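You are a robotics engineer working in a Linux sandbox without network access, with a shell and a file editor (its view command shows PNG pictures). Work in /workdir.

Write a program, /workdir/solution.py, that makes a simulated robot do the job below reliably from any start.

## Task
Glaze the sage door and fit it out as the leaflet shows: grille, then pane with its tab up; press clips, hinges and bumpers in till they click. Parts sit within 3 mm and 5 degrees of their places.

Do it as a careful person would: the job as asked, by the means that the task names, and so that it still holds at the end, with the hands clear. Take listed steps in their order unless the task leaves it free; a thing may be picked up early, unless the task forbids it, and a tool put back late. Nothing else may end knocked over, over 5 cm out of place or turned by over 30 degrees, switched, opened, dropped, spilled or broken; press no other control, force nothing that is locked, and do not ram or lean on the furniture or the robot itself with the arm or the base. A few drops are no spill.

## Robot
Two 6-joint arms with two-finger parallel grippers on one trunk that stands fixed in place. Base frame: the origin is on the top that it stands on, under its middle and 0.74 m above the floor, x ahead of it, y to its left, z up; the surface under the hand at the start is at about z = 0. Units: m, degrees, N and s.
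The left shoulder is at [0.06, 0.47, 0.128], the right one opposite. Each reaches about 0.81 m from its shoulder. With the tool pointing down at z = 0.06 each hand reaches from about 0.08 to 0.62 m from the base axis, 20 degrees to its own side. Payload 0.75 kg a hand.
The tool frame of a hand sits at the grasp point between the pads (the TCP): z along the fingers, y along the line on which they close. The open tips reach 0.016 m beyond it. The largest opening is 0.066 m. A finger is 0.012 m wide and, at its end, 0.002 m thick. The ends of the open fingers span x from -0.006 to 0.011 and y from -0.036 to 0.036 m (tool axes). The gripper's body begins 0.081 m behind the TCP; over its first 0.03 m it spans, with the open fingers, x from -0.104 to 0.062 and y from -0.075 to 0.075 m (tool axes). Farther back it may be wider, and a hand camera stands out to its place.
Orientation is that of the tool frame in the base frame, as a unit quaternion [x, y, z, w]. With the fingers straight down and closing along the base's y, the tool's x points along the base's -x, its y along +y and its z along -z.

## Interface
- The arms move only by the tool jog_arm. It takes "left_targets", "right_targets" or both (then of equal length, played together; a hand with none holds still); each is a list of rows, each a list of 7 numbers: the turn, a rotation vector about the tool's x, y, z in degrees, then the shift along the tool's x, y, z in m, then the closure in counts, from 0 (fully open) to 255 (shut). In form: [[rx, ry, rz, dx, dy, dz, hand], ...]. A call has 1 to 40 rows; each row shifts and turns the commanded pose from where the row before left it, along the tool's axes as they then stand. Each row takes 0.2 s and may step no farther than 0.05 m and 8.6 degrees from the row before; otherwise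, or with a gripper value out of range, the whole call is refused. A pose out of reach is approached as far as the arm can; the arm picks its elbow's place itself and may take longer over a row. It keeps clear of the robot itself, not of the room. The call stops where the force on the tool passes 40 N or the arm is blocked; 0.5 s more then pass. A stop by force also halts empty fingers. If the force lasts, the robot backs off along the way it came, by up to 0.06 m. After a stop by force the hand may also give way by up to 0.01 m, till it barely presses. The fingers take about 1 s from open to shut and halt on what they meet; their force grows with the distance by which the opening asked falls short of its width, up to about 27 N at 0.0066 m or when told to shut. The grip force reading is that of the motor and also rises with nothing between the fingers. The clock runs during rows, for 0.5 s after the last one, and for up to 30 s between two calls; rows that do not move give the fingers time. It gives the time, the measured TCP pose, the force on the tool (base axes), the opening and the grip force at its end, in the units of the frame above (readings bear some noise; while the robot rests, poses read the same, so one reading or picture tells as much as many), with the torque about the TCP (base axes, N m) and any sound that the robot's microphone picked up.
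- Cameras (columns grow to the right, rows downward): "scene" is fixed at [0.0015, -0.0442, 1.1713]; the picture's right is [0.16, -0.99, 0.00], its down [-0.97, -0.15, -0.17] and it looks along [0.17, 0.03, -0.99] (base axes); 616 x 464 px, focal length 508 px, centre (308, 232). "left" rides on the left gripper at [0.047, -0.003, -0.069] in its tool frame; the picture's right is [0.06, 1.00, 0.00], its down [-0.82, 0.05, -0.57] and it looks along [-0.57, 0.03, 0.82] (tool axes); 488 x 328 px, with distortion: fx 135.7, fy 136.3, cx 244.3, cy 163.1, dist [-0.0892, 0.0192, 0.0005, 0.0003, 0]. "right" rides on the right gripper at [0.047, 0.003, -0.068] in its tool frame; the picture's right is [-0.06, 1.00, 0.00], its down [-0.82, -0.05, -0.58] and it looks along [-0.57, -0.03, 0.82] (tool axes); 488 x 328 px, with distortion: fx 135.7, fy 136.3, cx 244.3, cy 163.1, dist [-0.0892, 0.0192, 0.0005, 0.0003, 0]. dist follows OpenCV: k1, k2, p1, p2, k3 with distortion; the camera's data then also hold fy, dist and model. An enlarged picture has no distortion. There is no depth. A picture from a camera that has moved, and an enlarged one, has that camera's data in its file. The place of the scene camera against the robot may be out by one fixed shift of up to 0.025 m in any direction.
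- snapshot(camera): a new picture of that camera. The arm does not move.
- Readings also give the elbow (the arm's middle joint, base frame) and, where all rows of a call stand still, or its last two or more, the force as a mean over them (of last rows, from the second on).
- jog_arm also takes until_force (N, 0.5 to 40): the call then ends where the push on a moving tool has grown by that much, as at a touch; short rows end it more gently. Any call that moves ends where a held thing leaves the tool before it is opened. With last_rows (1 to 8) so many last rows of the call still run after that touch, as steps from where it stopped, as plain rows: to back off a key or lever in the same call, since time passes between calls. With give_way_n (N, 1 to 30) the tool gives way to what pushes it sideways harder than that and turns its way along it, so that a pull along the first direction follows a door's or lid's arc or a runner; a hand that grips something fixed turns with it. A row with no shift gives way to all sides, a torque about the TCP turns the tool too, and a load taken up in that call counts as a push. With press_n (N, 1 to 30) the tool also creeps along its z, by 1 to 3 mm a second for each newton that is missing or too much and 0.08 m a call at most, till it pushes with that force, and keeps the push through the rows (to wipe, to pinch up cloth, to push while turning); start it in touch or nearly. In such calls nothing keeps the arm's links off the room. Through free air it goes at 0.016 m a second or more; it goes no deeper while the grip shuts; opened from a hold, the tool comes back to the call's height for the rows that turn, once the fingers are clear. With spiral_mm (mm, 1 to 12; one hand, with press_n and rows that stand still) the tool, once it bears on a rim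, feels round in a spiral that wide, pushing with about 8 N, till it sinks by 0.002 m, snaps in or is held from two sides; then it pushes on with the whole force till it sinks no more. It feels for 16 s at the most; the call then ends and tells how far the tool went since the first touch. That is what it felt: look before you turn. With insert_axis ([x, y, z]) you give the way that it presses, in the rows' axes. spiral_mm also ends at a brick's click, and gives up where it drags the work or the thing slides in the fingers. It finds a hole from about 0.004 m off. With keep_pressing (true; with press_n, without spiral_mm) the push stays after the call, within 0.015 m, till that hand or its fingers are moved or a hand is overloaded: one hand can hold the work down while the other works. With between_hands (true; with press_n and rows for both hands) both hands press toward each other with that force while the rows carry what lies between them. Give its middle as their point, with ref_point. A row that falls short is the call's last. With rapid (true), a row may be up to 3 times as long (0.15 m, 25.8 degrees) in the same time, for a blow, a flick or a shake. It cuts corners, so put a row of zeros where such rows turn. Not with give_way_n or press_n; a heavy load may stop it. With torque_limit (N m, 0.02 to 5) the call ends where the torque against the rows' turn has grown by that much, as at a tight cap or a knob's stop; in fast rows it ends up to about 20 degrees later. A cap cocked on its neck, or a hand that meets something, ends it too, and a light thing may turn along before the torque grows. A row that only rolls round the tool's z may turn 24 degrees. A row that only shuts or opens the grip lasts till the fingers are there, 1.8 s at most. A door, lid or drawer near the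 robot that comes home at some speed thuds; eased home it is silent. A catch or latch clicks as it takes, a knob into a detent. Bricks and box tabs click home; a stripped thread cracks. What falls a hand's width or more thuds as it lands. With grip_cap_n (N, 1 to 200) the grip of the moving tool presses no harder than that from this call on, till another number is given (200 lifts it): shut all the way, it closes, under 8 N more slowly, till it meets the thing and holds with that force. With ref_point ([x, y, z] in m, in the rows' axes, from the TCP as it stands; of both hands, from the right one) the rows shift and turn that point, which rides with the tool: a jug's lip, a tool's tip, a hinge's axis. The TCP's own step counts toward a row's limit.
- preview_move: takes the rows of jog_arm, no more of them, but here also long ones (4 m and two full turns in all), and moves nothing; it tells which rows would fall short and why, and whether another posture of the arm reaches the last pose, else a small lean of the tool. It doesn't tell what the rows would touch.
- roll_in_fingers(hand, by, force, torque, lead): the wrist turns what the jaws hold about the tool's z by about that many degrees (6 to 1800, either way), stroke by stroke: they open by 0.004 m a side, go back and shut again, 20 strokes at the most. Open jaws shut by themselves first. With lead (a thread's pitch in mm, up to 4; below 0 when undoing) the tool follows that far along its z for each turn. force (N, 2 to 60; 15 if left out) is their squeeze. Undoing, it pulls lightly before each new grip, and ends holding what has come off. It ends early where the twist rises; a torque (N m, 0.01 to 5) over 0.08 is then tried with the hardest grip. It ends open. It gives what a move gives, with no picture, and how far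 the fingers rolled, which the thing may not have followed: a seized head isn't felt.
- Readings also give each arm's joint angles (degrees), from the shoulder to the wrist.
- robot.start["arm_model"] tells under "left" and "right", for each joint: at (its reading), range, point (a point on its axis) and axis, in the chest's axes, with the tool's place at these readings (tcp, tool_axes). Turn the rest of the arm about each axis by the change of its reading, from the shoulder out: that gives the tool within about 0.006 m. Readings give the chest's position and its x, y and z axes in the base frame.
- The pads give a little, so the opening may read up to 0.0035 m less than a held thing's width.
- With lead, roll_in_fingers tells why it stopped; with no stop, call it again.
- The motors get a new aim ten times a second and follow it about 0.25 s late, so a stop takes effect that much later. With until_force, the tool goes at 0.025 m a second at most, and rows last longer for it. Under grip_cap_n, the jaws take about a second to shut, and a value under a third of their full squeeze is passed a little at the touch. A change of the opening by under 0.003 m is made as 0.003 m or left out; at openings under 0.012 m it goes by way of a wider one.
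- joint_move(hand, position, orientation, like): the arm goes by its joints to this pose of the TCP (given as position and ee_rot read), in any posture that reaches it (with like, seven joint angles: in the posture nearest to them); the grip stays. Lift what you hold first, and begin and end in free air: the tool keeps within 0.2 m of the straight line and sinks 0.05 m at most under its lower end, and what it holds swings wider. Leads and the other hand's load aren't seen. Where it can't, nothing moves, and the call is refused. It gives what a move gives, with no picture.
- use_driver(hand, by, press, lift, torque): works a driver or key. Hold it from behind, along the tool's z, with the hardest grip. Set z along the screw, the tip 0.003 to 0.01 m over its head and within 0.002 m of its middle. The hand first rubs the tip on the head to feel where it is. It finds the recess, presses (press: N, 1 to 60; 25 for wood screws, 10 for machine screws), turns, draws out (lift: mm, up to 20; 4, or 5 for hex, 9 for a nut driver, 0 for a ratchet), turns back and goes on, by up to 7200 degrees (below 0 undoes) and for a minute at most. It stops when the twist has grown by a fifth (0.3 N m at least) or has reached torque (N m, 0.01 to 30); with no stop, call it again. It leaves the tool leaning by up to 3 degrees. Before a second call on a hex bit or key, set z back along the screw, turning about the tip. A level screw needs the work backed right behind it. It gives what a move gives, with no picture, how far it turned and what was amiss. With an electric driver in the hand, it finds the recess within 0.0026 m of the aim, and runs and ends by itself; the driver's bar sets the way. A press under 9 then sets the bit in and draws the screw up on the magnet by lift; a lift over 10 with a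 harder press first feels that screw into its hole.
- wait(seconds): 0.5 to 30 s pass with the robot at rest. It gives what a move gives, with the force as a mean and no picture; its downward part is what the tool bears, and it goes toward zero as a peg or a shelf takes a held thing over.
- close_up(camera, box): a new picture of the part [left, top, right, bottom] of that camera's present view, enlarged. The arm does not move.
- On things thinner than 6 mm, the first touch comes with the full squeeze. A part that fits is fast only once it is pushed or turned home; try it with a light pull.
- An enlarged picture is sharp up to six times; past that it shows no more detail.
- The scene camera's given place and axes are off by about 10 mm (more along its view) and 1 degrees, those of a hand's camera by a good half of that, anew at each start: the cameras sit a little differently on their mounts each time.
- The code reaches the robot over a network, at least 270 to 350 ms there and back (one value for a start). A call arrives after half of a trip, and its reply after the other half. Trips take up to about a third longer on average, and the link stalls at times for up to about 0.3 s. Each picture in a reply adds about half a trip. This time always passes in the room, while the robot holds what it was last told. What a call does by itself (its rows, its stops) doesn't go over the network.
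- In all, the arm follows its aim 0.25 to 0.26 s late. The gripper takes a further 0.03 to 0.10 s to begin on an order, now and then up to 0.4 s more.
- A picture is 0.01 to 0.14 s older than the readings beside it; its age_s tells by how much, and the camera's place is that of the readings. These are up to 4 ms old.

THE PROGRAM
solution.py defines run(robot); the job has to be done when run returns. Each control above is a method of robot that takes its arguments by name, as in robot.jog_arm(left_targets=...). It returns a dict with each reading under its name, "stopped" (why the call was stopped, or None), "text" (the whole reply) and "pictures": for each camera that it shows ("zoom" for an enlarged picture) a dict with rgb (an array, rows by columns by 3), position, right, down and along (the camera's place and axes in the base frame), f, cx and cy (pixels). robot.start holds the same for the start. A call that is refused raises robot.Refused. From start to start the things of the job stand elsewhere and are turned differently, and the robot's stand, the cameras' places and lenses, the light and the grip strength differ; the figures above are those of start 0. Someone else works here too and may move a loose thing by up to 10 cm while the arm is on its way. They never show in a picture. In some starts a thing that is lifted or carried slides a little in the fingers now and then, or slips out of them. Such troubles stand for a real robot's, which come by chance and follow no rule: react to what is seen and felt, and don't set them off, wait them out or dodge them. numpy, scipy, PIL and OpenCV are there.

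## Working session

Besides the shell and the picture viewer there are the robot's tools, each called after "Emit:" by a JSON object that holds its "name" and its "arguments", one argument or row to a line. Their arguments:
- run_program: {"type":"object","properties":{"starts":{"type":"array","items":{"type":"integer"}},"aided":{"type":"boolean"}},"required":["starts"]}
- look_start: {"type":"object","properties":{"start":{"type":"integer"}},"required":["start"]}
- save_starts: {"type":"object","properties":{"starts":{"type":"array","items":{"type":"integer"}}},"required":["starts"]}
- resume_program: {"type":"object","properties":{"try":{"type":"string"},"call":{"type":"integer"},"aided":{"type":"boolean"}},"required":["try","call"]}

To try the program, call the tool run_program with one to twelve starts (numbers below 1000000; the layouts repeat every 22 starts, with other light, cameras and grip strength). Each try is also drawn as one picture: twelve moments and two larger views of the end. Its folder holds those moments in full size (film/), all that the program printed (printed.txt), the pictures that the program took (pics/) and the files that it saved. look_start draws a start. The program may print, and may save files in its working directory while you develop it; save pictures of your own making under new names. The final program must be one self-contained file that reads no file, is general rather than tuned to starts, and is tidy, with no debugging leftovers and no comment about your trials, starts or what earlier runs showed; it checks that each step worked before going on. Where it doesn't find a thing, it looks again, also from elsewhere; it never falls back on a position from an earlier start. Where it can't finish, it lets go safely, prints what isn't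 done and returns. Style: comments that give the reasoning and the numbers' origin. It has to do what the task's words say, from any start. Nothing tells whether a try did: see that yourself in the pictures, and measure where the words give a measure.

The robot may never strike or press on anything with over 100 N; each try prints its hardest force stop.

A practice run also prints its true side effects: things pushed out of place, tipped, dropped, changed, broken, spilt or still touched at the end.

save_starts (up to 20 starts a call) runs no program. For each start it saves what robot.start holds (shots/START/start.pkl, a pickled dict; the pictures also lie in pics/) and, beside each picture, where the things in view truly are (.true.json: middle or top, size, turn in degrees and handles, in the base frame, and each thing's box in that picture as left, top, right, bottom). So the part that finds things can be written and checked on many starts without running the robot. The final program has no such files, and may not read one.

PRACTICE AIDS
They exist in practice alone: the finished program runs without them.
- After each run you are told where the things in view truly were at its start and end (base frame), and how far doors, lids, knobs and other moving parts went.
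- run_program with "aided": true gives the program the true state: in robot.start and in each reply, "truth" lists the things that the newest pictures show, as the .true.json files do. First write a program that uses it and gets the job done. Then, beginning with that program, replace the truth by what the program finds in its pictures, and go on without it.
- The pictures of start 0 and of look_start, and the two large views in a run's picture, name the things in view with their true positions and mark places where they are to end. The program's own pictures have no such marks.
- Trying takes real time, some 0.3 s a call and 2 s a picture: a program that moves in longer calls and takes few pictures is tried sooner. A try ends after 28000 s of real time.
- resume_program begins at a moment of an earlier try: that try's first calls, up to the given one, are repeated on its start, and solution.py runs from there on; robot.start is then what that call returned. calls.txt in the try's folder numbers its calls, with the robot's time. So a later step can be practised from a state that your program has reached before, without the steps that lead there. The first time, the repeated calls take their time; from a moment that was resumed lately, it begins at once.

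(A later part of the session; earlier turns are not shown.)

View /workdir/tmp/m0.png

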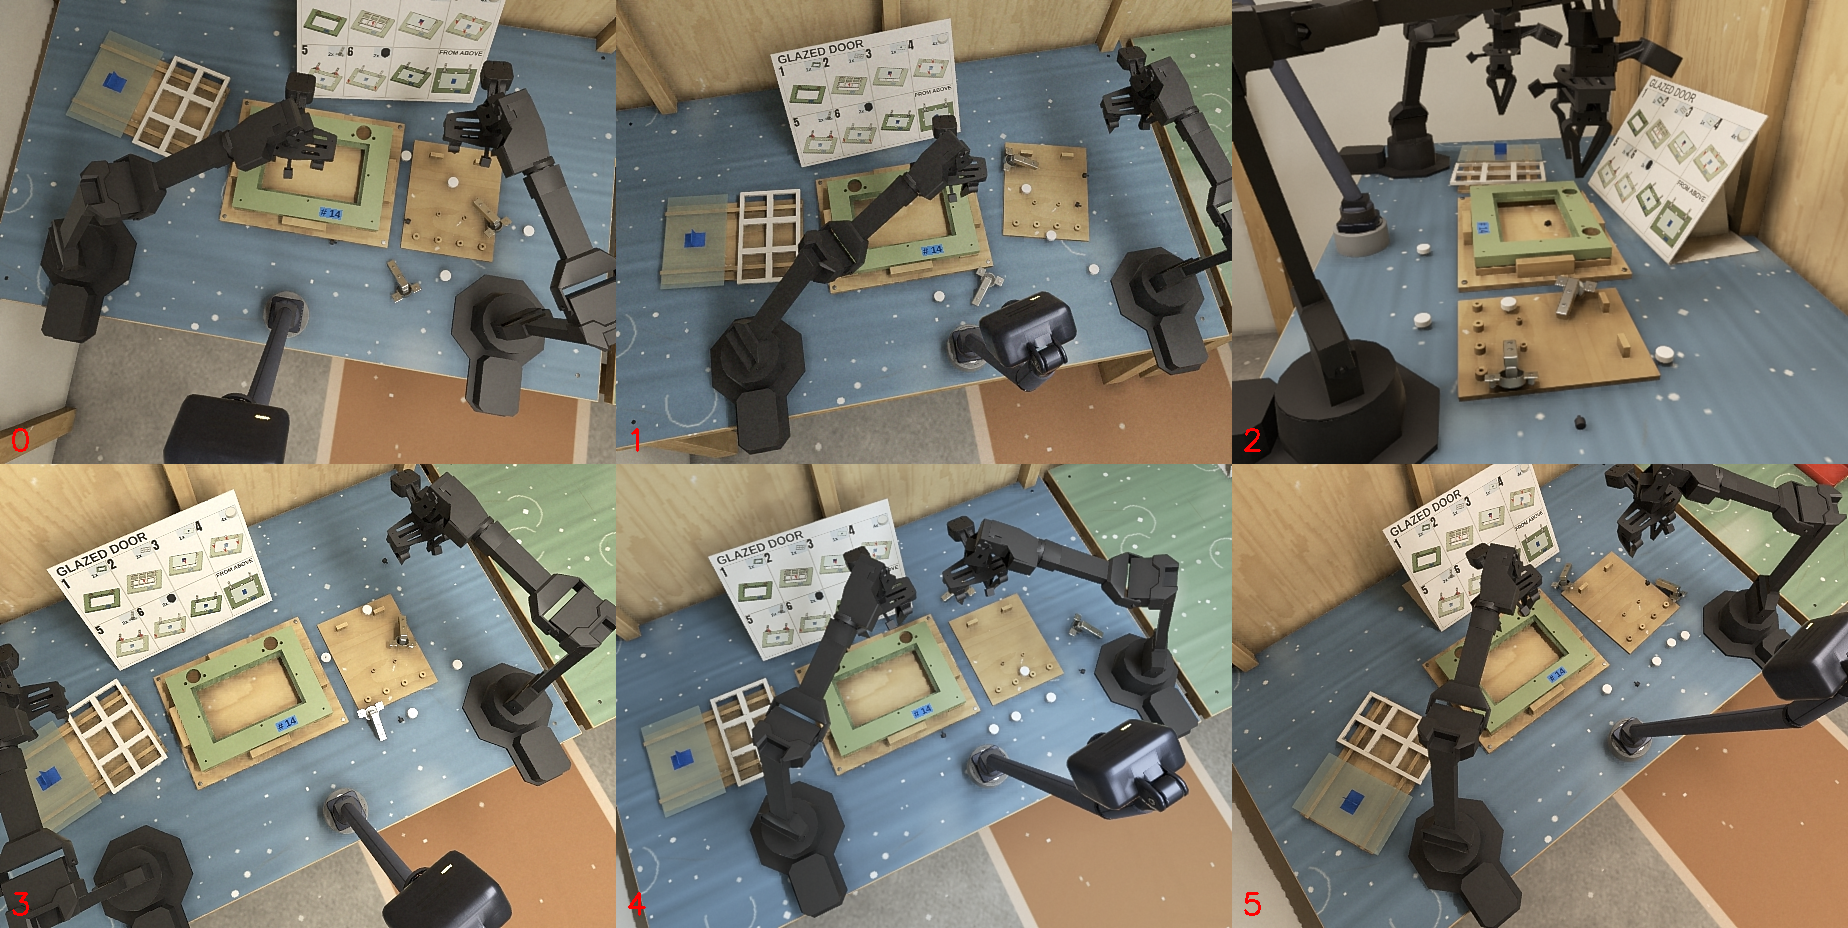

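View /workdir/tmp/m1.png

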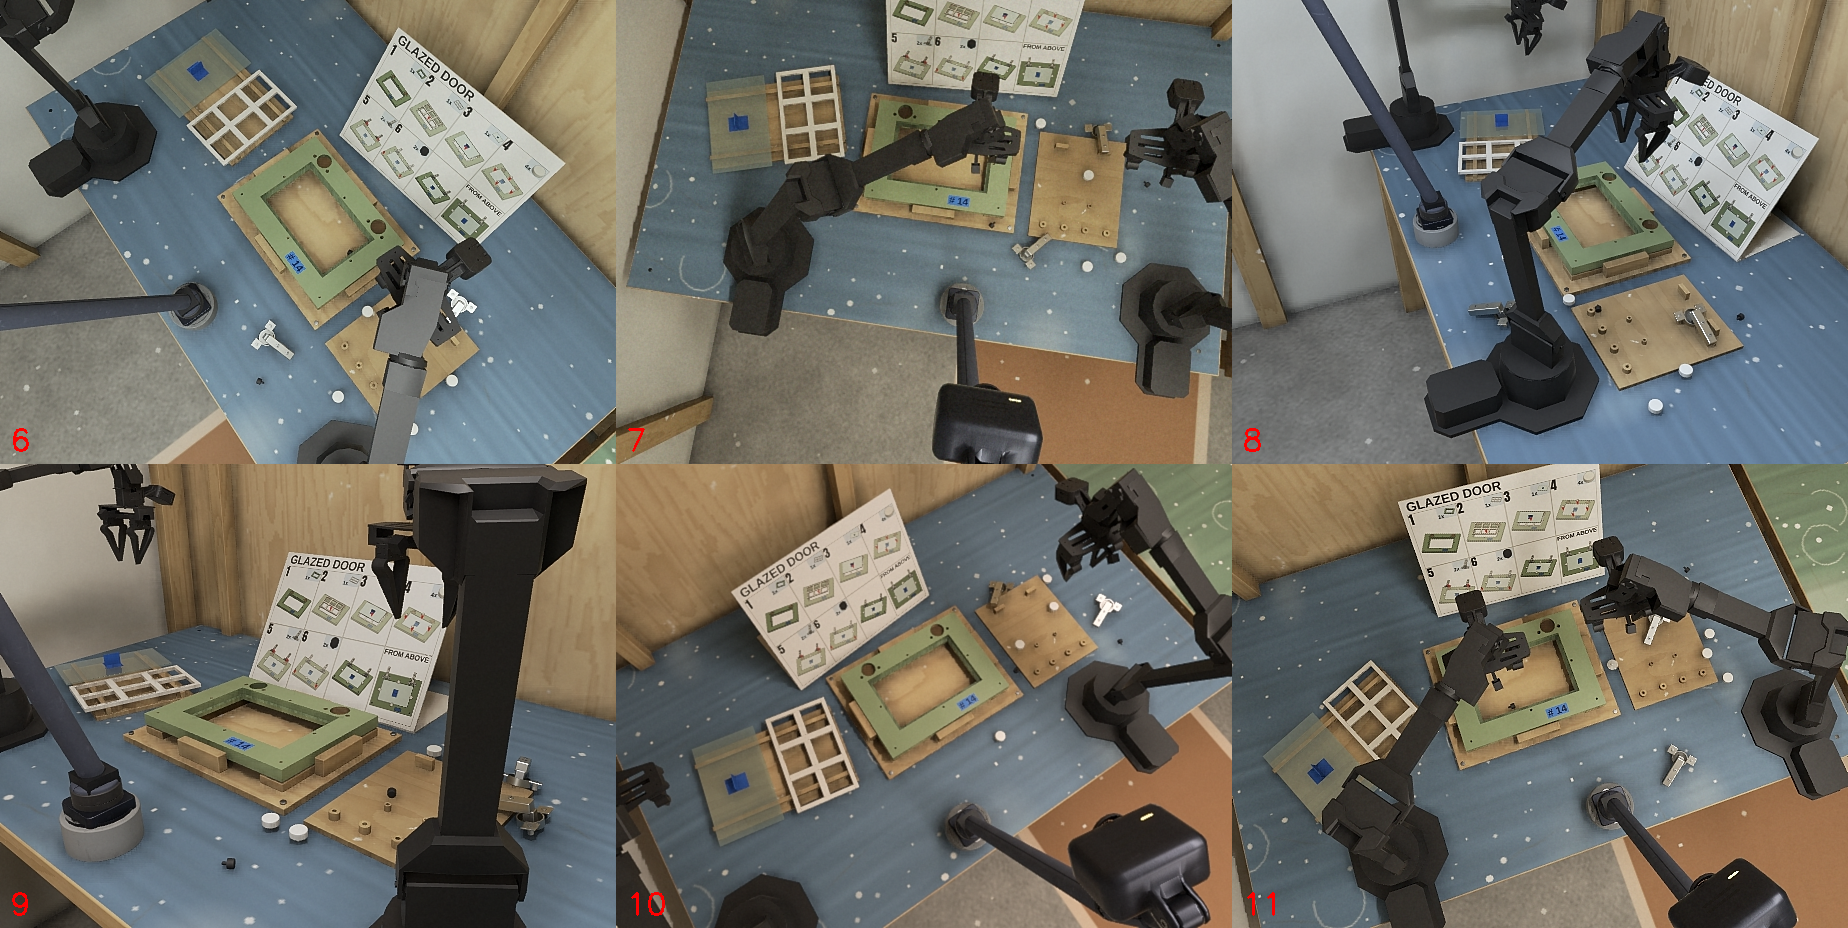

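View /workdir/tmp/m2.png

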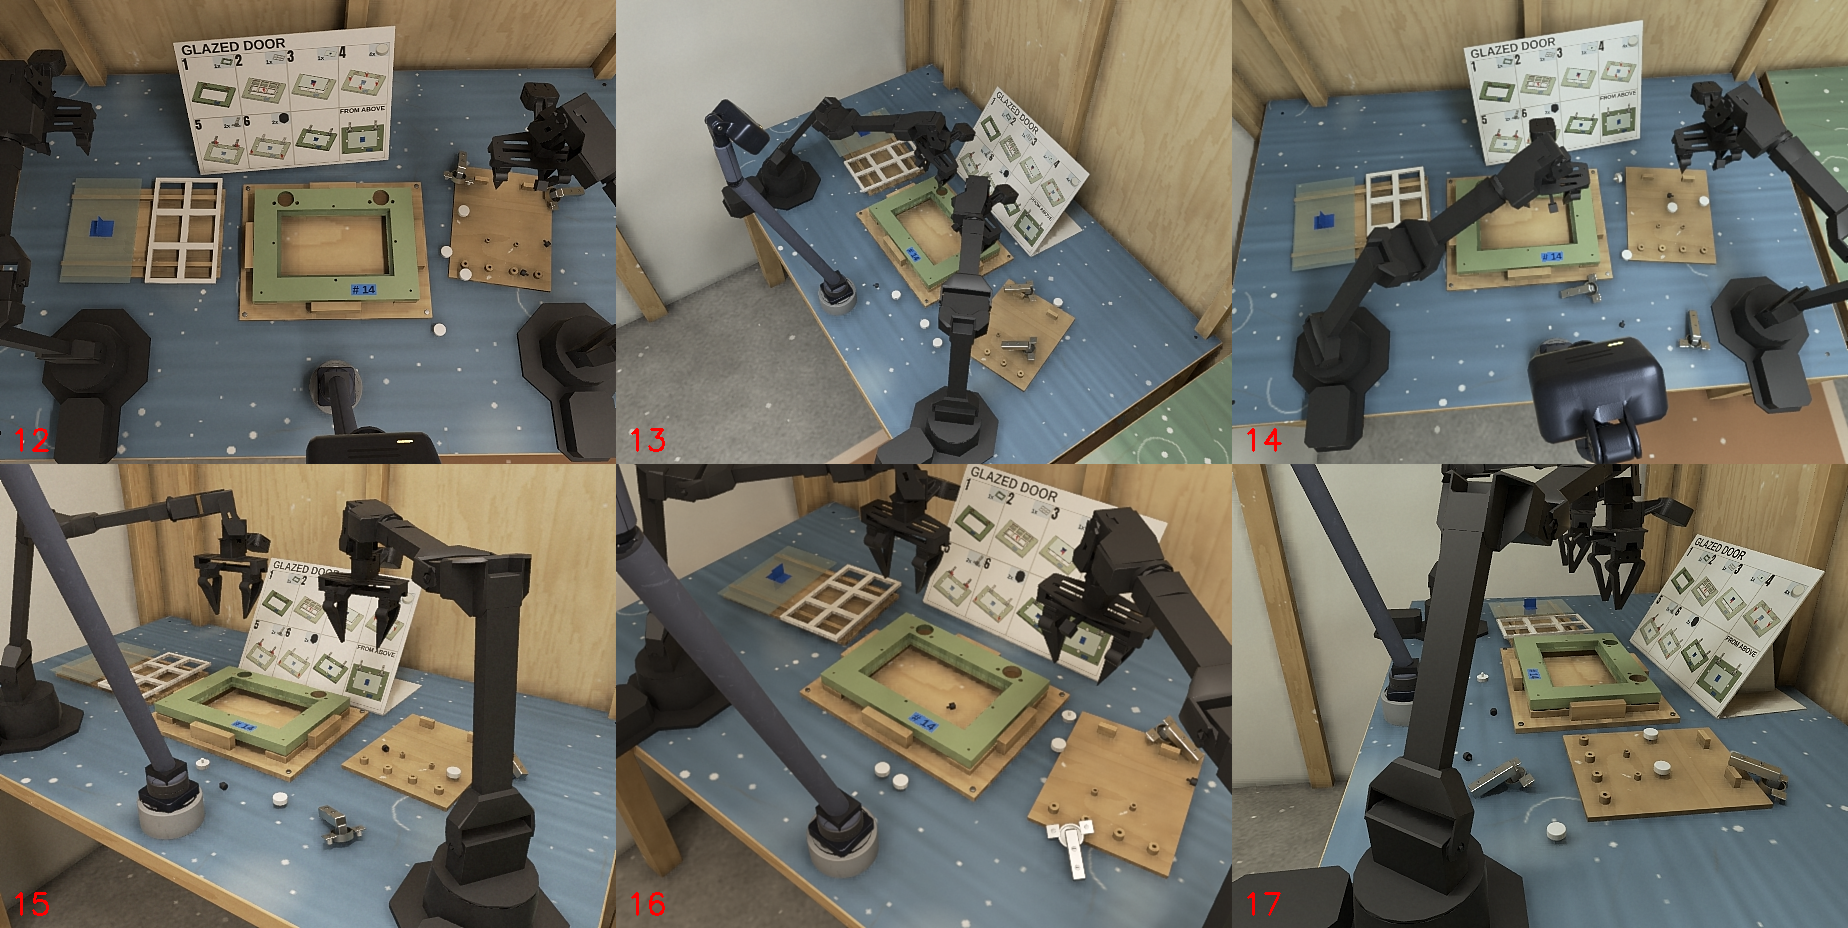

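View /workdir/tmp/m3.png

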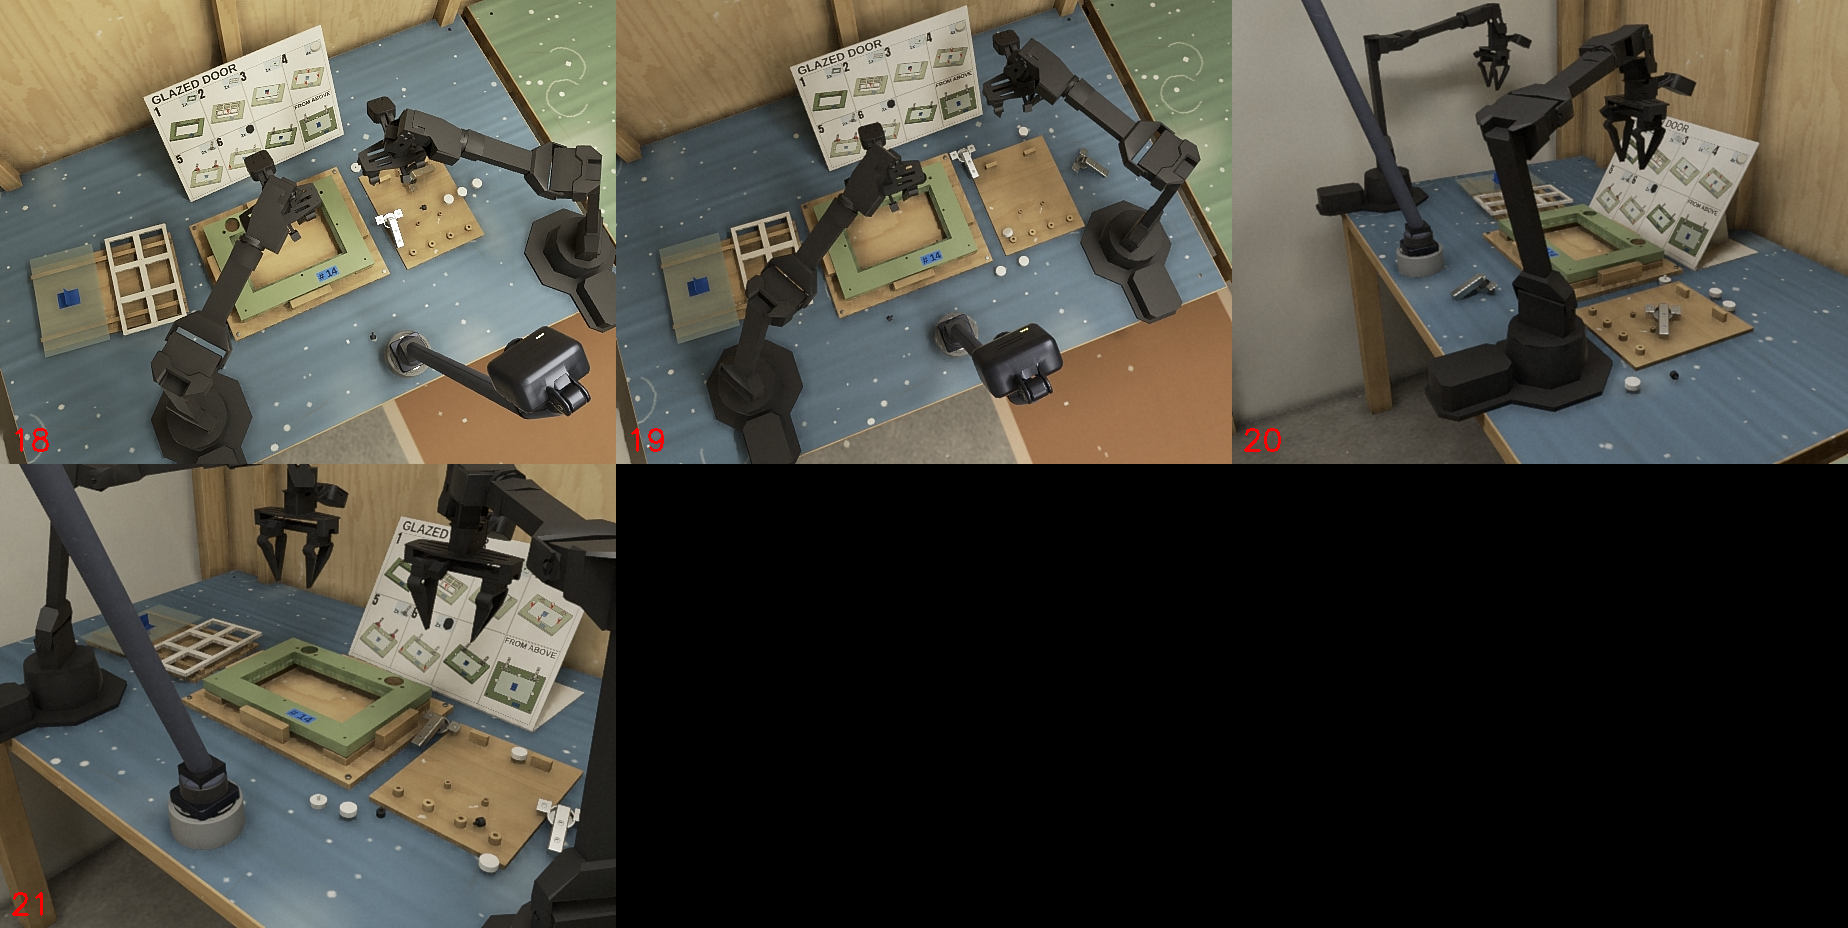

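```bash
cd /workdir; cat > tmp/alltruth.py <<'E'
import pickle,json,numpy as np
for s in range(22):
    d=pickle.load(open(f'shots/{s}/start.pkl','rb'))
    seen={}
    for c in ('scene','left','right'):
        for x in json.load(open(f'shots/{s}/pics/000_{c}.true.json'))['things']:
            seen[(x['name'],tuple(x['centre']))]=x
    p=d['pictures']['scene']
    print(s,'cam',p['position'],p['along'],p['f'],'L',d['left_position'],'R',d['right_position'], 'sh',d['arm_model']['left']['point'][1])
    out={}
    for (n,c),x in sorted(seen.items()):
        out.setdefault(n.split()[-1],[]).append(f"({c[0]:.2f},{c[1]:.2f},{c[2]*1000:.0f}|{x['yaw']:.0f},{x['tilt']})")
    print('    '+'  '.join(k+':'+''.join(v) for k,v in out.items() if k not in('leaflet',)))
E
python3 tmp/alltruth.py
```

```text
0 cam [ 0.0015 -0.0442  1.1713] [ 0.1687  0.0269 -0.9853] 507.6 L [0.2865, 0.0289, 0.2428] R [0.3593, -0.3044, 0.2444] sh [0.06, 0.47, 0.0]
    pane:(0.47,0.50,36|-13,0)  board:(0.32,-0.33,14|-90,0)  clip:(0.14,-0.34,9|-29,0)(0.28,-0.51,9|-132,0)(0.36,-0.33,18|125,0)(0.41,-0.21,9|-149,0)  grille:(0.43,0.33,25|-13,0)  hinge:(0.12,-0.24,14|-55,21)(0.29,-0.41,23|-46,21)  door:(0.34,-0.01,40|-90,0)  bumper:(0.18,-0.08,6|175,92)(0.25,-0.23,15|175,92)
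1 cam [-0.2724  0.1701  1.4616] [ 0.3849 -0.0693 -0.9204] 630.2 L [0.2887, 0.0126, 0.2425] R [0.3664, -0.4031, 0.2685] sh [0.06, 0.47, 0.0]
    pane:(0.37,0.59,36|-6,0)  board:(0.36,-0.28,14|-104,0)  clip:(0.13,0.04,9|65,0)(0.13,-0.33,9|-148,0)(0.23,-0.25,18|79,0)(0.36,-0.22,18|61,0)  grille:(0.35,0.41,25|-6,0)  hinge:(0.13,-0.06,14|51,21)(0.44,-0.23,23|160,21)  door:(0.34,0.10,40|-90,0)  bumper:(0.30,-0.34,15|-27,92)(0.38,-0.38,15|-3,92)
2 cam [ 0.2107 -0.9128  0.4693] [ 0.1325  0.8873 -0.4417] 499.9 L [0.2846, 0.0464, 0.2629] R [0.3524, -0.3293, 0.271] sh [0.06, 0.47, 0.0]
    pane:(0.31,0.49,36|-6,0)  board:(0.32,-0.34,14|-90,0)  clip:(0.12,-0.06,9|164,0)(0.13,-0.28,9|-139,0)(0.26,-0.28,18|104,0)(0.46,-0.41,9|-5,0)  grille:(0.29,0.31,25|-6,0)  rest:(0.30,0.40,11|-96,0)  hinge:(0.25,-0.41,23|-3,21)(0.36,-0.27,23|152,21)  door:(0.34,-0.01,40|-90,0)  bumper:(0.33,-0.50,6|-93,92)(0.37,0.01,18|40,92)
3 cam [0.0161 0.104  1.2061] [ 0.2285 -0.1088 -0.9674] 496.5 L [0.3961, 0.4694, 0.2397] R [0.4223, -0.3497, 0.2444] sh [0.06, 0.47, 0.0]
    pane:(0.35,0.59,36|11,0)  board:(0.32,-0.24,14|-90,0)  clip:(0.14,-0.25,9|-102,0)(0.20,-0.41,9|45,0)(0.36,-0.12,9|51,180)(0.42,-0.27,18|60,0)  grille:(0.38,0.42,25|11,0)  rest:(0.37,0.50,11|-79,0)  hinge:(0.15,-0.16,15|88,23)(0.33,-0.32,23|-117,21)  door:(0.34,0.10,40|-90,0)  bumper:(0.53,-0.38,6|17,92)
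4 cam [-0.127   0.2418  1.1885] [ 0.2754 -0.1264 -0.953 ] 484.0 L [0.3337, 0.1138, 0.2667] R [0.3359, -0.1072, 0.243] sh [0.06, 0.47, 0.0]
    pane:(0.32,0.66,36|-1,0)  board:(0.27,-0.19,14|-90,0)  clip:(0.08,-0.06,9|-137,0)(0.08,-0.12,9|170,0)(0.09,-0.23,9|-116,0)(0.18,-0.20,18|108,0)  grille:(0.32,0.48,25|-1,0)  hinge:(0.22,-0.41,14|134,21)(0.47,-0.14,14|6,21)  door:(0.28,0.14,40|-90,0)
5 cam [-0.0969  0.3829  1.1299] [ 0.2819 -0.2225 -0.9333] 471.7 L [0.3398, 0.0934, 0.2428] R [0.2822, -0.2126, 0.3167] sh [0.06, 0.47, 0.0]
    pane:(0.28,0.61,36|25,0)  board:(0.32,-0.26,14|-84,0)  clip:(0.12,-0.20,9|65,0)(0.13,-0.32,9|31,0)(0.13,-0.27,9|83,0)(0.14,-0.05,9|48,0)  grille:(0.35,0.45,25|25,0)  hinge:(0.26,-0.38,16|-86,29)(0.47,-0.18,15|-141,25)  door:(0.34,0.10,40|-90,0)  bumper:(0.10,-0.12,6|-162,92)(0.31,-0.35,15|89,92)
6 cam [ 0.1186 -0.287   1.1032] [ 0.1728  0.2258 -0.9587] 490.7 L [0.3964, 0.4697, 0.2967] R [0.3086, -0.2816, 0.3025] sh [0.06, 0.47, 0.0]
    pane:(0.33,0.50,36|6,0)  board:(0.32,-0.34,14|-90,0)  clip:(0.14,-0.34,9|26,0)(0.23,-0.48,9|-80,0)(0.30,-0.24,18|-14,0)(0.35,-0.46,9|113,0)  grille:(0.35,0.32,25|6,0)  rest:(0.34,0.41,11|-84,0)  hinge:(0.10,-0.17,14|-163,21)(0.45,-0.35,16|105,11)  door:(0.34,-0.01,40|-90,0)  bumper:(0.03,-0.22,6|123,92)
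7 cam [-0.011   0.0756  1.1866] [ 0.1428  0.0209 -0.9895] 503.0 L [0.2868, 0.0303, 0.2429] R [0.2974, -0.2941, 0.2927] sh [0.06, 0.47, 0.0]
    pane:(0.35,0.60,36|16,0)  board:(0.32,-0.24,14|-90,0)  clip:(0.13,-0.28,9|54,0)(0.16,-0.35,9|-158,0)(0.35,-0.26,18|165,0)(0.46,-0.13,9|9,0)  grille:(0.40,0.43,25|16,0)  hinge:(0.16,-0.15,16|-133,11)(0.44,-0.28,23|101,8)  door:(0.34,0.10,40|-90,0)  bumper:(0.20,-0.05,18|142,92)(0.35,-0.40,6|-128,92)
8 cam [-0.1912 -1.127   0.9368] [ 0.2946  0.7139 -0.6353] 637.4 L [0.3953, 0.4697, 0.203] R [0.2911, -0.3389, 0.3647] sh [0.06, 0.47, 0.0]
    pane:(0.29,0.39,36|-18,0)  board:(0.32,-0.44,14|-90,0)  clip:(0.12,-0.15,9|-121,0)(0.19,-0.32,9|-21,0)(0.22,-0.60,9|30,0)(0.31,-0.56,9|113,0)  grille:(0.24,0.22,25|-18,0)  rest:(0.26,0.30,11|-108,0)  hinge:(0.03,-0.29,14|54,21)(0.39,-0.48,23|-178,21)  door:(0.34,-0.10,40|-90,0)  bumper:(0.23,-0.36,15|170,92)(0.48,-0.48,6|15,92)
9 cam [-0.3075 -0.6397  0.4829] [ 0.6917  0.6118 -0.3838] 600.8 L [0.3961, 0.4696, 0.279] R [0.31, -0.2808, 0.2844] sh [0.06, 0.47, 0.0]
    pane:(0.37,0.56,36|-18,0)  board:(0.32,-0.29,14|-90,0)  clip:(0.15,-0.16,9|-123,0)(0.16,-0.20,9|61,0)(0.30,-0.41,9|23,0)(0.46,-0.23,9|-4,0)  grille:(0.32,0.40,25|-18,0)  rest:(0.35,0.48,11|-108,0)  hinge:(0.37,-0.40,16|0,11)(0.48,-0.36,14|-76,21)  door:(0.34,0.04,40|-90,0)  bumper:(0.06,-0.17,6|-53,92)(0.31,-0.24,16|-70,92)
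10 cam [-0.0126  0.169   1.1471] [ 0.302  -0.1935 -0.9335] 489.3 L [0.3003, 0.4699, 0.3251] R [0.2799, -0.419, 0.341] sh [0.06, 0.47, 0.0]
    pane:(0.36,0.38,36|-9,0)  board:(0.32,-0.44,14|-90,0)  clip:(0.13,-0.19,9|-26,0)(0.30,-0.37,18|13,0)(0.34,-0.51,18|38,0)(0.42,-0.56,9|-115,0)  grille:(0.33,0.21,25|-9,0)  rest:(0.35,0.30,11|-99,0)  hinge:(0.26,-0.62,14|25,21)(0.45,-0.41,25|40,18)  door:(0.34,-0.10,40|-90,0)  bumper:(0.17,-0.61,6|-18,92)
11 cam [0.0319 0.1655 1.2561] [ 0.213  -0.0728 -0.9743] 537.7 L [0.3162, 0.1566, 0.2435] R [0.3344, -0.1107, 0.243] sh [0.06, 0.47, 0.0]
    pane:(0.28,0.58,36|25,0)  board:(0.32,-0.24,14|-90,0)  clip:(0.18,-0.37,9|110,0)(0.25,-0.34,18|-70,0)(0.30,-0.37,9|-28,0)(0.30,-0.12,13|62,154)  grille:(0.36,0.42,25|25,0)  rest:(0.32,0.50,11|-65,0)  hinge:(0.03,-0.17,14|40,21)(0.35,-0.24,23|50,21)  door:(0.34,0.10,40|-90,0)  bumper:(0.28,0.13,18|-90,92)(0.47,-0.38,6|-154,92)
12 cam [-0.0904  0.0468  1.1608] [ 0.3176 -0.0067 -0.9482] 563.3 L [0.396, 0.4693, 0.263] R [0.318, -0.3083, 0.2687] sh [0.06, 0.47, 0.0]
    pane:(0.33,0.48,36|-1,0)  board:(0.33,-0.36,14|-99,0)  clip:(0.11,-0.21,9|-5,0)(0.22,-0.27,18|174,0)(0.27,-0.24,9|54,0)(0.36,-0.28,18|2,0)  grille:(0.33,0.31,25|-1,0)  rest:(0.33,0.40,11|-91,0)  hinge:(0.40,-0.51,17|-171,26)(0.47,-0.29,20|-107,31)  door:(0.28,-0.01,40|-90,0)  bumper:(0.22,-0.40,15|149,92)(0.29,-0.45,15|-65,92)
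13 cam [-0.288  -0.936   1.4969] [ 0.3372  0.5278 -0.7795] 637.4 L [0.3466, 0.0647, 0.2421] R [0.3058, -0.1757, 0.2433] sh [0.06, 0.47, 0.0]
    pane:(0.37,0.53,36|-3,0)  board:(0.34,-0.34,14|-70,0)  clip:(0.14,-0.08,9|-180,0)(0.15,-0.26,9|143,0)(0.15,-0.20,9|47,0)(0.49,-0.33,9|87,0)  grille:(0.36,0.36,25|-3,0)  rest:(0.37,0.44,11|-93,0)  hinge:(0.32,-0.39,23|46,21)(0.42,-0.25,27|61,0)  door:(0.34,0.04,40|-90,0)  bumper:(0.27,-0.23,7|44,92)
14 cam [-0.1518  0.0528  1.0831] [ 0.4124 -0.0237 -0.9107] 477.7 L [0.2886, 0.0153, 0.2424] R [0.3377, -0.3156, 0.245] sh [0.06, 0.47, 0.0]
    pane:(0.38,0.53,36|5,0)  board:(0.34,-0.32,14|-97,0)  clip:(0.24,-0.19,9|53,0)(0.35,-0.32,18|125,0)(0.36,-0.40,18|-58,0)(0.45,-0.20,12|-161,94)  grille:(0.39,0.36,25|5,0)  hinge:(0.05,-0.31,14|-100,21)(0.16,-0.07,14|6,22)  door:(0.34,0.04,40|-90,0)  bumper:(0.08,-0.16,6|152,92)(0.39,-0.33,15|71,92)
15 cam [-0.4959 -0.5618  0.5715] [ 0.7561  0.4956 -0.4275] 565.5 L [0.328, 0.1291, 0.2433] R [0.3155, -0.1578, 0.2434] sh [0.06, 0.47, 0.0]
    pane:(0.36,0.59,36|2,0)  board:(0.39,-0.27,14|-96,0)  clip:(0.12,-0.12,9|53,0)(0.14,0.07,9|-174,180)(0.21,-0.40,9|-71,0)(0.34,-0.34,18|-63,0)  grille:(0.37,0.42,25|2,0)  rest:(0.36,0.50,11|-88,0)  hinge:(0.12,-0.23,14|-35,21)(0.43,-0.41,16|146,25)  door:(0.34,0.10,40|-90,0)  bumper:(0.11,-0.01,6|-102,92)(0.36,-0.20,15|134,92)
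16 cam [-0.3363 -0.4352  0.8122] [ 0.5637  0.4659 -0.682 ] 637.4 L [0.3205, 0.1471, 0.2436] R [0.3049, -0.1772, 0.2442] sh [0.06, 0.47, 0.0]
    pane:(0.41,0.59,36|7,0)  board:(0.35,-0.26,14|-80,0)  clip:(0.14,0.01,9|99,0)(0.14,0.05,9|-94,0)(0.36,-0.15,9|-3,0)(0.44,-0.12,9|74,180)  grille:(0.43,0.42,25|7,0)  rest:(0.42,0.50,11|-83,0)  hinge:(0.19,-0.27,15|128,24)(0.48,-0.30,23|168,21)  door:(0.34,0.10,40|-90,0)  bumper:(0.32,0.05,18|-29,92)(0.42,-0.35,15|-157,92)
17 cam [ 0.1406 -0.8385  0.4562] [ 0.1283  0.8808 -0.4557] 487.0 L [0.3224, 0.1436, 0.2432] R [0.3369, -0.1018, 0.2433] sh [0.06, 0.47, 0.0]
    pane:(0.29,0.59,36|5,0)  board:(0.39,-0.24,14|-91,0)  clip:(0.14,0.13,9|97,180)(0.21,-0.36,9|180,0)(0.39,-0.26,18|-160,0)(0.41,-0.16,18|-130,0)  grille:(0.31,0.41,25|5,0)  rest:(0.30,0.50,11|-85,0)  hinge:(0.15,-0.25,14|108,21)(0.52,-0.29,22|54,7)  door:(0.34,0.10,40|-90,0)  bumper:(0.10,-0.17,6|124,92)(0.15,-0.02,6|-92,92)
18 cam [-0.0793  0.3     1.4788] [ 0.2861 -0.1285 -0.9496] 637.4 L [0.3091, 0.1718, 0.2763] R [0.3409, -0.0911, 0.2428] sh [0.06, 0.47, 0.0]
    pane:(0.42,0.65,36|-8,0)  board:(0.31,-0.20,14|-89,0)  clip:(0.29,-0.26,18|172,0)(0.30,-0.30,18|178,0)(0.30,-0.35,9|42,0)(0.46,-0.09,9|142,180)  grille:(0.40,0.47,25|-8,0)  hinge:(0.28,-0.10,23|86,21)(0.38,-0.22,23|-174,21)  door:(0.34,0.14,40|-90,0)  bumper:(0.07,0.05,6|162,92)(0.30,-0.20,15|-103,92)
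19 cam [-0.1308  0.1398  1.5243] [ 0.2678 -0.106  -0.9576] 637.4 L [0.2839, 0.0495, 0.2674] R [0.3942, -0.2796, 0.244] sh [0.06, 0.47, 0.0]
    pane:(0.32,0.53,36|-4,0)  board:(0.27,-0.29,14|-90,0)  clip:(0.10,-0.16,9|166,0)(0.11,-0.22,9|46,0)(0.18,-0.21,17|148,41)(0.42,-0.35,9|102,0)  grille:(0.31,0.35,25|-4,0)  hinge:(0.27,-0.47,14|131,21)(0.39,-0.19,16|93,11)  door:(0.28,0.04,40|-90,0)  bumper:(0.09,0.13,6|113,92)
20 cam [-0.3542 -1.2359  0.6243] [ 0.4254  0.8121 -0.3994] 637.4 L [0.397, 0.471, 0.2992] R [0.2857, -0.3672, 0.3043] sh [0.06, 0.47, 0.0]
    pane:(0.38,0.41,36|-4,0)  board:(0.32,-0.44,14|-90,0)  clip:(0.15,-0.58,9|84,0)(0.42,-0.32,9|-5,180)(0.46,-0.47,9|0,0)(0.47,-0.42,9|-41,0)  grille:(0.36,0.23,25|-4,0)  rest:(0.37,0.32,11|-94,0)  hinge:(0.05,-0.17,14|97,21)(0.30,-0.47,23|144,21)  door:(0.34,-0.10,40|-90,0)  bumper:(0.23,-0.59,6|79,92)(0.34,-0.20,18|125,92)
21 cam [-0.4013 -0.5457  0.5895] [ 0.6585  0.578  -0.482 ] 624.8 L [0.3279, 0.1295, 0.2432] R [0.3091, -0.1704, 0.2438] sh [0.06, 0.47, 0.0]
    pane:(0.32,0.60,36|7,0)  board:(0.32,-0.24,14|-90,0)  clip:(0.13,-0.09,9|87,180)(0.14,-0.14,9|-141,0)(0.17,-0.33,9|75,0)(0.41,-0.26,18|47,0)  grille:(0.34,0.42,25|7,0)  rest:(0.33,0.51,11|-83,0)  hinge:(0.29,-0.37,14|106,21)(0.38,-0.12,15|89,22)  door:(0.34,0.10,40|-90,0)  bumper:(0.17,-0.17,8|178,180)(0.23,-0.28,15|-109,92)
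```

```bash
cd /workdir; cat > solution.py <<'E'
import numpy as np, json
def run(robot):
    print(json.dumps(robot.start.get('truth'),default=str))
    print([m for m in dir(robot) if not m.startswith('_')])
    for box in ([170,20,400,180],[175,50,290,135],[280,35,395,120],[185,100,300,180],[290,90,400,170],[235,175,435,325],[235,180,335,255],[335,180,435,255],[335,245,435,320],[435,145,535,220],[435,220,555,310],[55,170,230,295],[60,190,160,265],[140,172,240,247],[500,160,600,235]):
        r=robot.close_up(camera='scene',box=box)
        z=r['pictures']['zoom']
        print(box,{k:(v if k!='rgb' else v.shape) for k,v in z.items()}, r['time'], list(r['pictures']))
    print(r['text'])
    print(r.keys())
E
```

```text
(no output)
```

Emit:
{"name": "run_program", "arguments": {
  "starts": [12],
  "aided": true
}}

```text
start 12: the program crashed; ended at 0 s after 1 calls; force stops 0; side effects: none; picture: runs/004_start12/film.png
truly, at the start (base frame, m): glazing grille middle [0.327, 0.308, 0.025], turned -1.0 degrees; acrylic pane middle [0.331, 0.484, 0.036], turned -1.0 degrees; glazing clip middle [0.361, -0.283, 0.018], turned 2.0 degrees; glazing clip middle [0.273, -0.24, 0.009], turned 54.0 degrees; glazing clip middle [0.221, -0.272, 0.018], turned 174.0 degrees; glazing clip middle [0.11, -0.211, 0.009], turned -5.0 degrees; press-in hinge middle [0.465, -0.287, 0.02], turned -107.0 degrees; press-in hinge middle [0.4, -0.507, 0.017], turned -171.0 degrees; stem bumper middle [0.223, -0.397, 0.015], turned 149.0 degrees; stem bumper middle [0.289, -0.451, 0.015], turned -65.0 degrees; fittings board middle [0.331, -0.365, 0.014], turned -99.0 degrees; glazing rest middle [0.329, 0.396, 0.011], turned -91.0 degrees; sage door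 middle [0.285, -0.005, 0.04], turned -90.0 degrees
truly, at the end (base frame, m): glazing grille middle [0.327, 0.308, 0.025], turned -1.0 degrees; acrylic pane middle [0.331, 0.484, 0.036], turned -1.0 degrees; glazing clip middle [0.361, -0.283, 0.018], turned 2.0 degrees; glazing clip middle [0.273, -0.24, 0.009], turned 54.0 degrees; glazing clip middle [0.221, -0.272, 0.018], turned 174.0 degrees; glazing clip middle [0.11, -0.211, 0.009], turned -5.0 degrees; press-in hinge middle [0.465, -0.287, 0.02], turned -107.0 degrees; press-in hinge middle [0.4, -0.507, 0.017], turned -171.0 degrees; stem bumper middle [0.223, -0.397, 0.015], turned 149.0 degrees; stem bumper middle [0.289, -0.451, 0.015], turned -65.0 degrees; fittings board middle [0.331, -0.365, 0.014], turned -99.0 degrees; glazing rest middle [0.329, 0.396, 0.011], turned -91.0 degrees; sage door middle [0.285, -0.005, 0.04], turned -90.0 degrees
[{"name": "glazing grille", "centre": [0.327, 0.308, 0.025], "size": [0.234, 0.144, 0.008], "yaw": -1.0, "tilt": 0, "foot_top_z": [0.021, 0.029]}, {"name": "acrylic pane", "centre": [0.331, 0.484, 0.036], "size": [0.234, 0.144, 0.03], "yaw": -1.0, "tilt": 0, "foot_top_z": [0.021, 0.051]}, {"name": "glazing clip", "centre": [0.361, -0.283, 0.018], "size": [0.024, 0.024, 0.018], "yaw": 2.0, "tilt": 0, "foot_top_z": [0.009, 0.027]}, {"name": "glazing clip", "centre": [0.273, -0.24, 0.009], "size": [0.024, 0.024, 0.018], "yaw": 54.0, "tilt": 0, "foot_top_z": [0.0, 0.018]}, {"name": "glazing clip", "centre": [0.221, -0.272, 0.018], "size": [0.024, 0.024, 0.018], "yaw": 174.0, "tilt": 0, "foot_top_z": [0.009, 0.027]}, {"name": "glazing clip", "centre": [0.11, -0.211, 0.009], "size": [0.024, 0.024, 0.018], "yaw": -5.0, "tilt": 0, "foot_top_z": [0.0, 0.018]}, {"name":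 "press-in hinge", "centre": [0.465, -0.287, 0.02], "size": [0.066, 0.085, 0.035], "yaw": -107.0, "tilt": 31, "foot_top_z": [-0.016, 0.057]}, {"name": "press-in hinge", "centre": [0.4, -0.507, 0.017], "size": [0.066, 0.085, 0.035], "yaw": -171.0, "tilt": 26, "foot_top_z": [-0.021, 0.055]}, {"name": "stem bumper", "centre": [0.223, -0.397, 0.015], "size": [0.013, 0.013, 0.016], "yaw": 149.0, "tilt": 92, "foot_top_z": [0.006, 0.025]}, {"name": "stem bumper", "centre": [0.289, -0.451, 0.015], "size": [0.013, 0.013, 0.016], "yaw": -65.0, "tilt": 92, "foot_top_z": [0.008, 0.023]}, {"name": "fittings board", "centre": [0.331, -0.365, 0.014], "size": [0.21, 0.26, 0.028], "yaw": -99.0, "tilt": 0, "foot_top_z": [0.0, 0.028]}, {"name": "glazing rest", "centre": [0.329, 0.396, 0.011], "size": [0.33, 0.2, 0.021], "yaw": -91.0, "tilt": 0, "foot_top_z": [0.0, 0.021]}, {"name": "sage door", "centre": [0.285, -0.005, 0.04], "size": [0.33, 0.24, 0.02], "yaw": -90.0, "tilt": 0, "foot_top_z": [0.03, 0.05]}]
['Refused', 'start']
Traceback (most recent call last):
  File "solution.py", line 8, in run
    print(box,{k:(v if k!='rgb' else v.shape) for k,v in z.items()}, r['time'], list(r['pictures']))
                                                                     ~^^^^^^^^
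KeyError: 'time'
```

```bash
cd /workdir; sed -i "s/r\['time'\], //" solution.py
```

```text
(no output)
```

Emit:
{"name": "run_program", "arguments": {
  "starts": [12]
}}

```text
start 12: the program ran to its end; ended at 6 s after 15 calls; force stops 0; side effects: none; picture: runs/005_start12/film.png
truly, at the start (base frame, m): glazing grille middle [0.327, 0.308, 0.025], turned -1.0 degrees; acrylic pane middle [0.331, 0.484, 0.036], turned -1.0 degrees; glazing clip middle [0.361, -0.283, 0.018], turned 2.0 degrees; glazing clip middle [0.273, -0.24, 0.009], turned 54.0 degrees; glazing clip middle [0.221, -0.272, 0.018], turned 174.0 degrees; glazing clip middle [0.11, -0.211, 0.009], turned -5.0 degrees; press-in hinge middle [0.465, -0.287, 0.02], turned -107.0 degrees; press-in hinge middle [0.4, -0.507, 0.017], turned -171.0 degrees; stem bumper middle [0.223, -0.397, 0.015], turned 149.0 degrees; stem bumper middle [0.289, -0.451, 0.015], turned -65.0 degrees; fittings board middle [0.331, -0.365, 0.014], turned -99.0 degrees; glazing rest middle [0.329, 0.396, 0.011], turned -91.0 degrees; sage door middle [0.285, -0.005, 0.04], turned -90.0 degrees
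truly, at the end (base frame, m): glazing grille middle [0.327, 0.308, 0.025], turned -1.0 degrees; acrylic pane middle [0.331, 0.484, 0.036], turned -1.0 degrees; glazing clip middle [0.361, -0.283, 0.018], turned 2.0 degrees; glazing clip middle [0.273, -0.24, 0.009], turned 54.0 degrees; glazing clip middle [0.221, -0.272, 0.018], turned 174.0 degrees; glazing clip middle [0.11, -0.211, 0.009], turned -5.0 degrees; press-in hinge middle [0.465, -0.287, 0.02], turned -107.0 degrees; press-in hinge middle [0.4, -0.507, 0.017], turned -171.0 degrees; stem bumper middle [0.223, -0.397, 0.015], turned 149.0 degrees; stem bumper middle [0.289, -0.451, 0.015], turned -65.0 degrees; fittings board middle [0.331, -0.365, 0.014], turned -99.0 degrees; glazing rest middle [0.329, 0.396, 0.011], turned -91.0 degrees; sage door middle [0.285, -0.005, 0.04], turned -90.0 degrees
0.124, 'rgb': (464, 616, 3)} ['zoom']
[335, 180, 435, 255] {'position': array([-0.0904,  0.0468,  1.1608]), 'right': array([-0.021 , -0.9998,  0.    ]), 'down': array([-0.948 ,  0.0199, -0.3177]), 'along': array([ 0.3176, -0.0067, -0.9482]), 'f': 3469.8, 'cx': -166.3, 'cy': 321.3, 'age_s': 0.118, 'rgb': (464, 616, 3)} ['zoom']
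[335, 245, 435, 320] {'position': array([-0.0904,  0.0468,  1.1608]), 'right': array([-0.021 , -0.9998,  0.    ]), 'down': array([-0.948 ,  0.0199, -0.3177]), 'along': array([ 0.3176, -0.0067, -0.9482]), 'f': 3469.8, 'cx': -166.3, 'cy': -79.1, 'age_s': 0.113, 'rgb': (464, 616, 3)} ['zoom']
[435, 145, 535, 220] {'position': array([-0.0904,  0.0468,  1.1608]), 'right': array([-0.021 , -0.9998,  0.    ]), 'down': array([-0.948 ,  0.0199, -0.3177]), 'along': array([ 0.3176, -0.0067, -0.9482]), 'f': 3469.8, 'cx': -782.3, 'cy': 536.9, 'age_s': 0.121, 'rgb': (464, 616, 3)} ['zoom']
[435, 220, 555, 310] {'position': array([-0.0904,  0.0468,  1.1608]), 'right': array([-0.021 , -0.9998,  0.    ]), 'down': array([-0.948 ,  0.0199, -0.3177]), 'along': array([ 0.3176, -0.0067, -0.9482]), 'f': 2891.5, 'cx': -651.9, 'cy': 62.6, 'age_s': 0.116, 'rgb': (464, 616, 3)} ['zoom']
[55, 170, 230, 295] {'position': array([-0.0904,  0.0468,  1.1608]), 'right': array([-0.021 , -0.9998,  0.    ]), 'down': array([-0.948 ,  0.0199, -0.3177]), 'along': array([ 0.3176, -0.0067, -0.9482]), 'f': 1982.7, 'cx': 890.6, 'cy': 230.2, 'age_s': 0.11, 'rgb': (464, 616, 3)} ['zoom']
[60, 190, 160, 265] {'position': array([-0.0904,  0.0468,  1.1608]), 'right': array([-0.021 , -0.9998,  0.    ]), 'down': array([-0.948 ,  0.0199, -0.3177]), 'along': array([ 0.3176, -0.0067, -0.9482]), 'f': 3469.8, 'cx': 1527.7, 'cy': 259.7, 'age_s': 0.095, 'rgb': (464, 616, 3)} ['zoom']
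[140, 172, 240, 247] {'position': array([-0.0904,  0.0468,  1.1608]), 'right': array([-0.021 , -0.9998,  0.    ]), 'down': array([-0.948 ,  0.0199, -0.3177]), 'along': array([ 0.3176, -0.0067, -0.9482]), 'f': 3469.8, 'cx': 1034.9, 'cy': 370.6, 'age_s': 0.113, 'rgb': (464, 616, 3)} ['zoom']
[500, 160, 600, 235] {'position': array([-0.0904,  0.0468,  1.1608]), 'right': array([-0.021 , -0.9998,  0.    ]), 'down': array([-0.948 ,  0.0199, -0.3177]), 'along': array([ 0.3176, -0.0067, -0.9482]), 'f': 3469.8, 'cx': -1182.7, 'cy': 444.5, 'age_s': 0.107, 'rgb': (464, 616, 3)} ['zoom']
6.16 times; it has an f, cx and cy of its own
dict_keys(['stopped', 'text', '6.16 times; it has an f, cx and cy of its own', 'pictures'])
```

```bash
cd /workdir; ls runs/005_start12 runs/005_start12/pics runs/005_start12/film; cat runs/005_start12/calls.txt | head -5; cat > mont.py <<'E'
import sys,cv2,numpy as np
def mont(files,out,cols=2,scale=1.0):
    ims=[cv2.imread(f) if isinstance(f,str) else f for f in files]
    ims=[cv2.resize(i,None,fx=scale,fy=scale,interpolation=cv2.INTER_AREA if scale<1 else cv2.INTER_CUBIC) for i in ims]
    h=max(i.shape[0] for i in ims); w=max(i.shape[1] for i in ims)
    rows=(len(ims)+cols-1)//cols
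    M=np.zeros((rows*h,cols*w,3),np.uint8)
    for k,i in enumerate(ims):
        M[k//cols*h:k//cols*h+i.shape[0],k%cols*w:k%cols*w+i.shape[1]]=i
        if isinstance(files[k],str): cv2.putText(M,files[k].split('/')[-1][:-4],(k%cols*w+3,k//cols*h+14),0,0.45,(0,255,255),1)
    cv2.imwrite(out,M)
if __name__=='__main__':
    mont(sys.argv[4:],sys.argv[1],int(sys.argv[2]),float(sys.argv[3]))
E
f=(runs/005_start12/pics/*zoom.png); python3 mont.py tmp/a.png 2 1.3 ${f[@]:1:4}; python3 mont.py tmp/b.png 3 1 ${f[@]:5:6};  python3 mont.py tmp/c.png 2 1 ${f[@]:11:4}
```

```text
runs/005_start12:
calls.txt
film
film.png
pics
printed.txt
solution.py

runs/005_start12/film:
00_0s.png
01_0s.png
02_0s.png
03_5s.png
04_5s.png
05_5s.png
06_5s.png
07_5s.png
08_5s.png
09_6s.png
10_6s.png
11_6s.png

runs/005_start12/pics:
000_left.json
000_left.png
000_right.json
000_right.png
000_scene.json
000_scene.png
001_zoom.json
001_zoom.png
002_zoom.json
002_zoom.png
003_zoom.json
003_zoom.png
004_zoom.json
004_zoom.png
005_zoom.json
005_zoom.png
006_zoom.json
006_zoom.png
007_zoom.json
007_zoom.png
008_zoom.json
008_zoom.png
009_zoom.json
009_zoom.png
010_zoom.json
010_zoom.png
011_zoom.json
011_zoom.png
012_zoom.json
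012_zoom.png
013_zoom.json
013_zoom.png
015_zoom.json
015_zoom.png
016_zoom.json
016_zoom.png
1 0.2 s close_up
2 0.6 s close_up
3 1.0 s close_up
4 1.4 s close_up
5 1.9 s close_up
```

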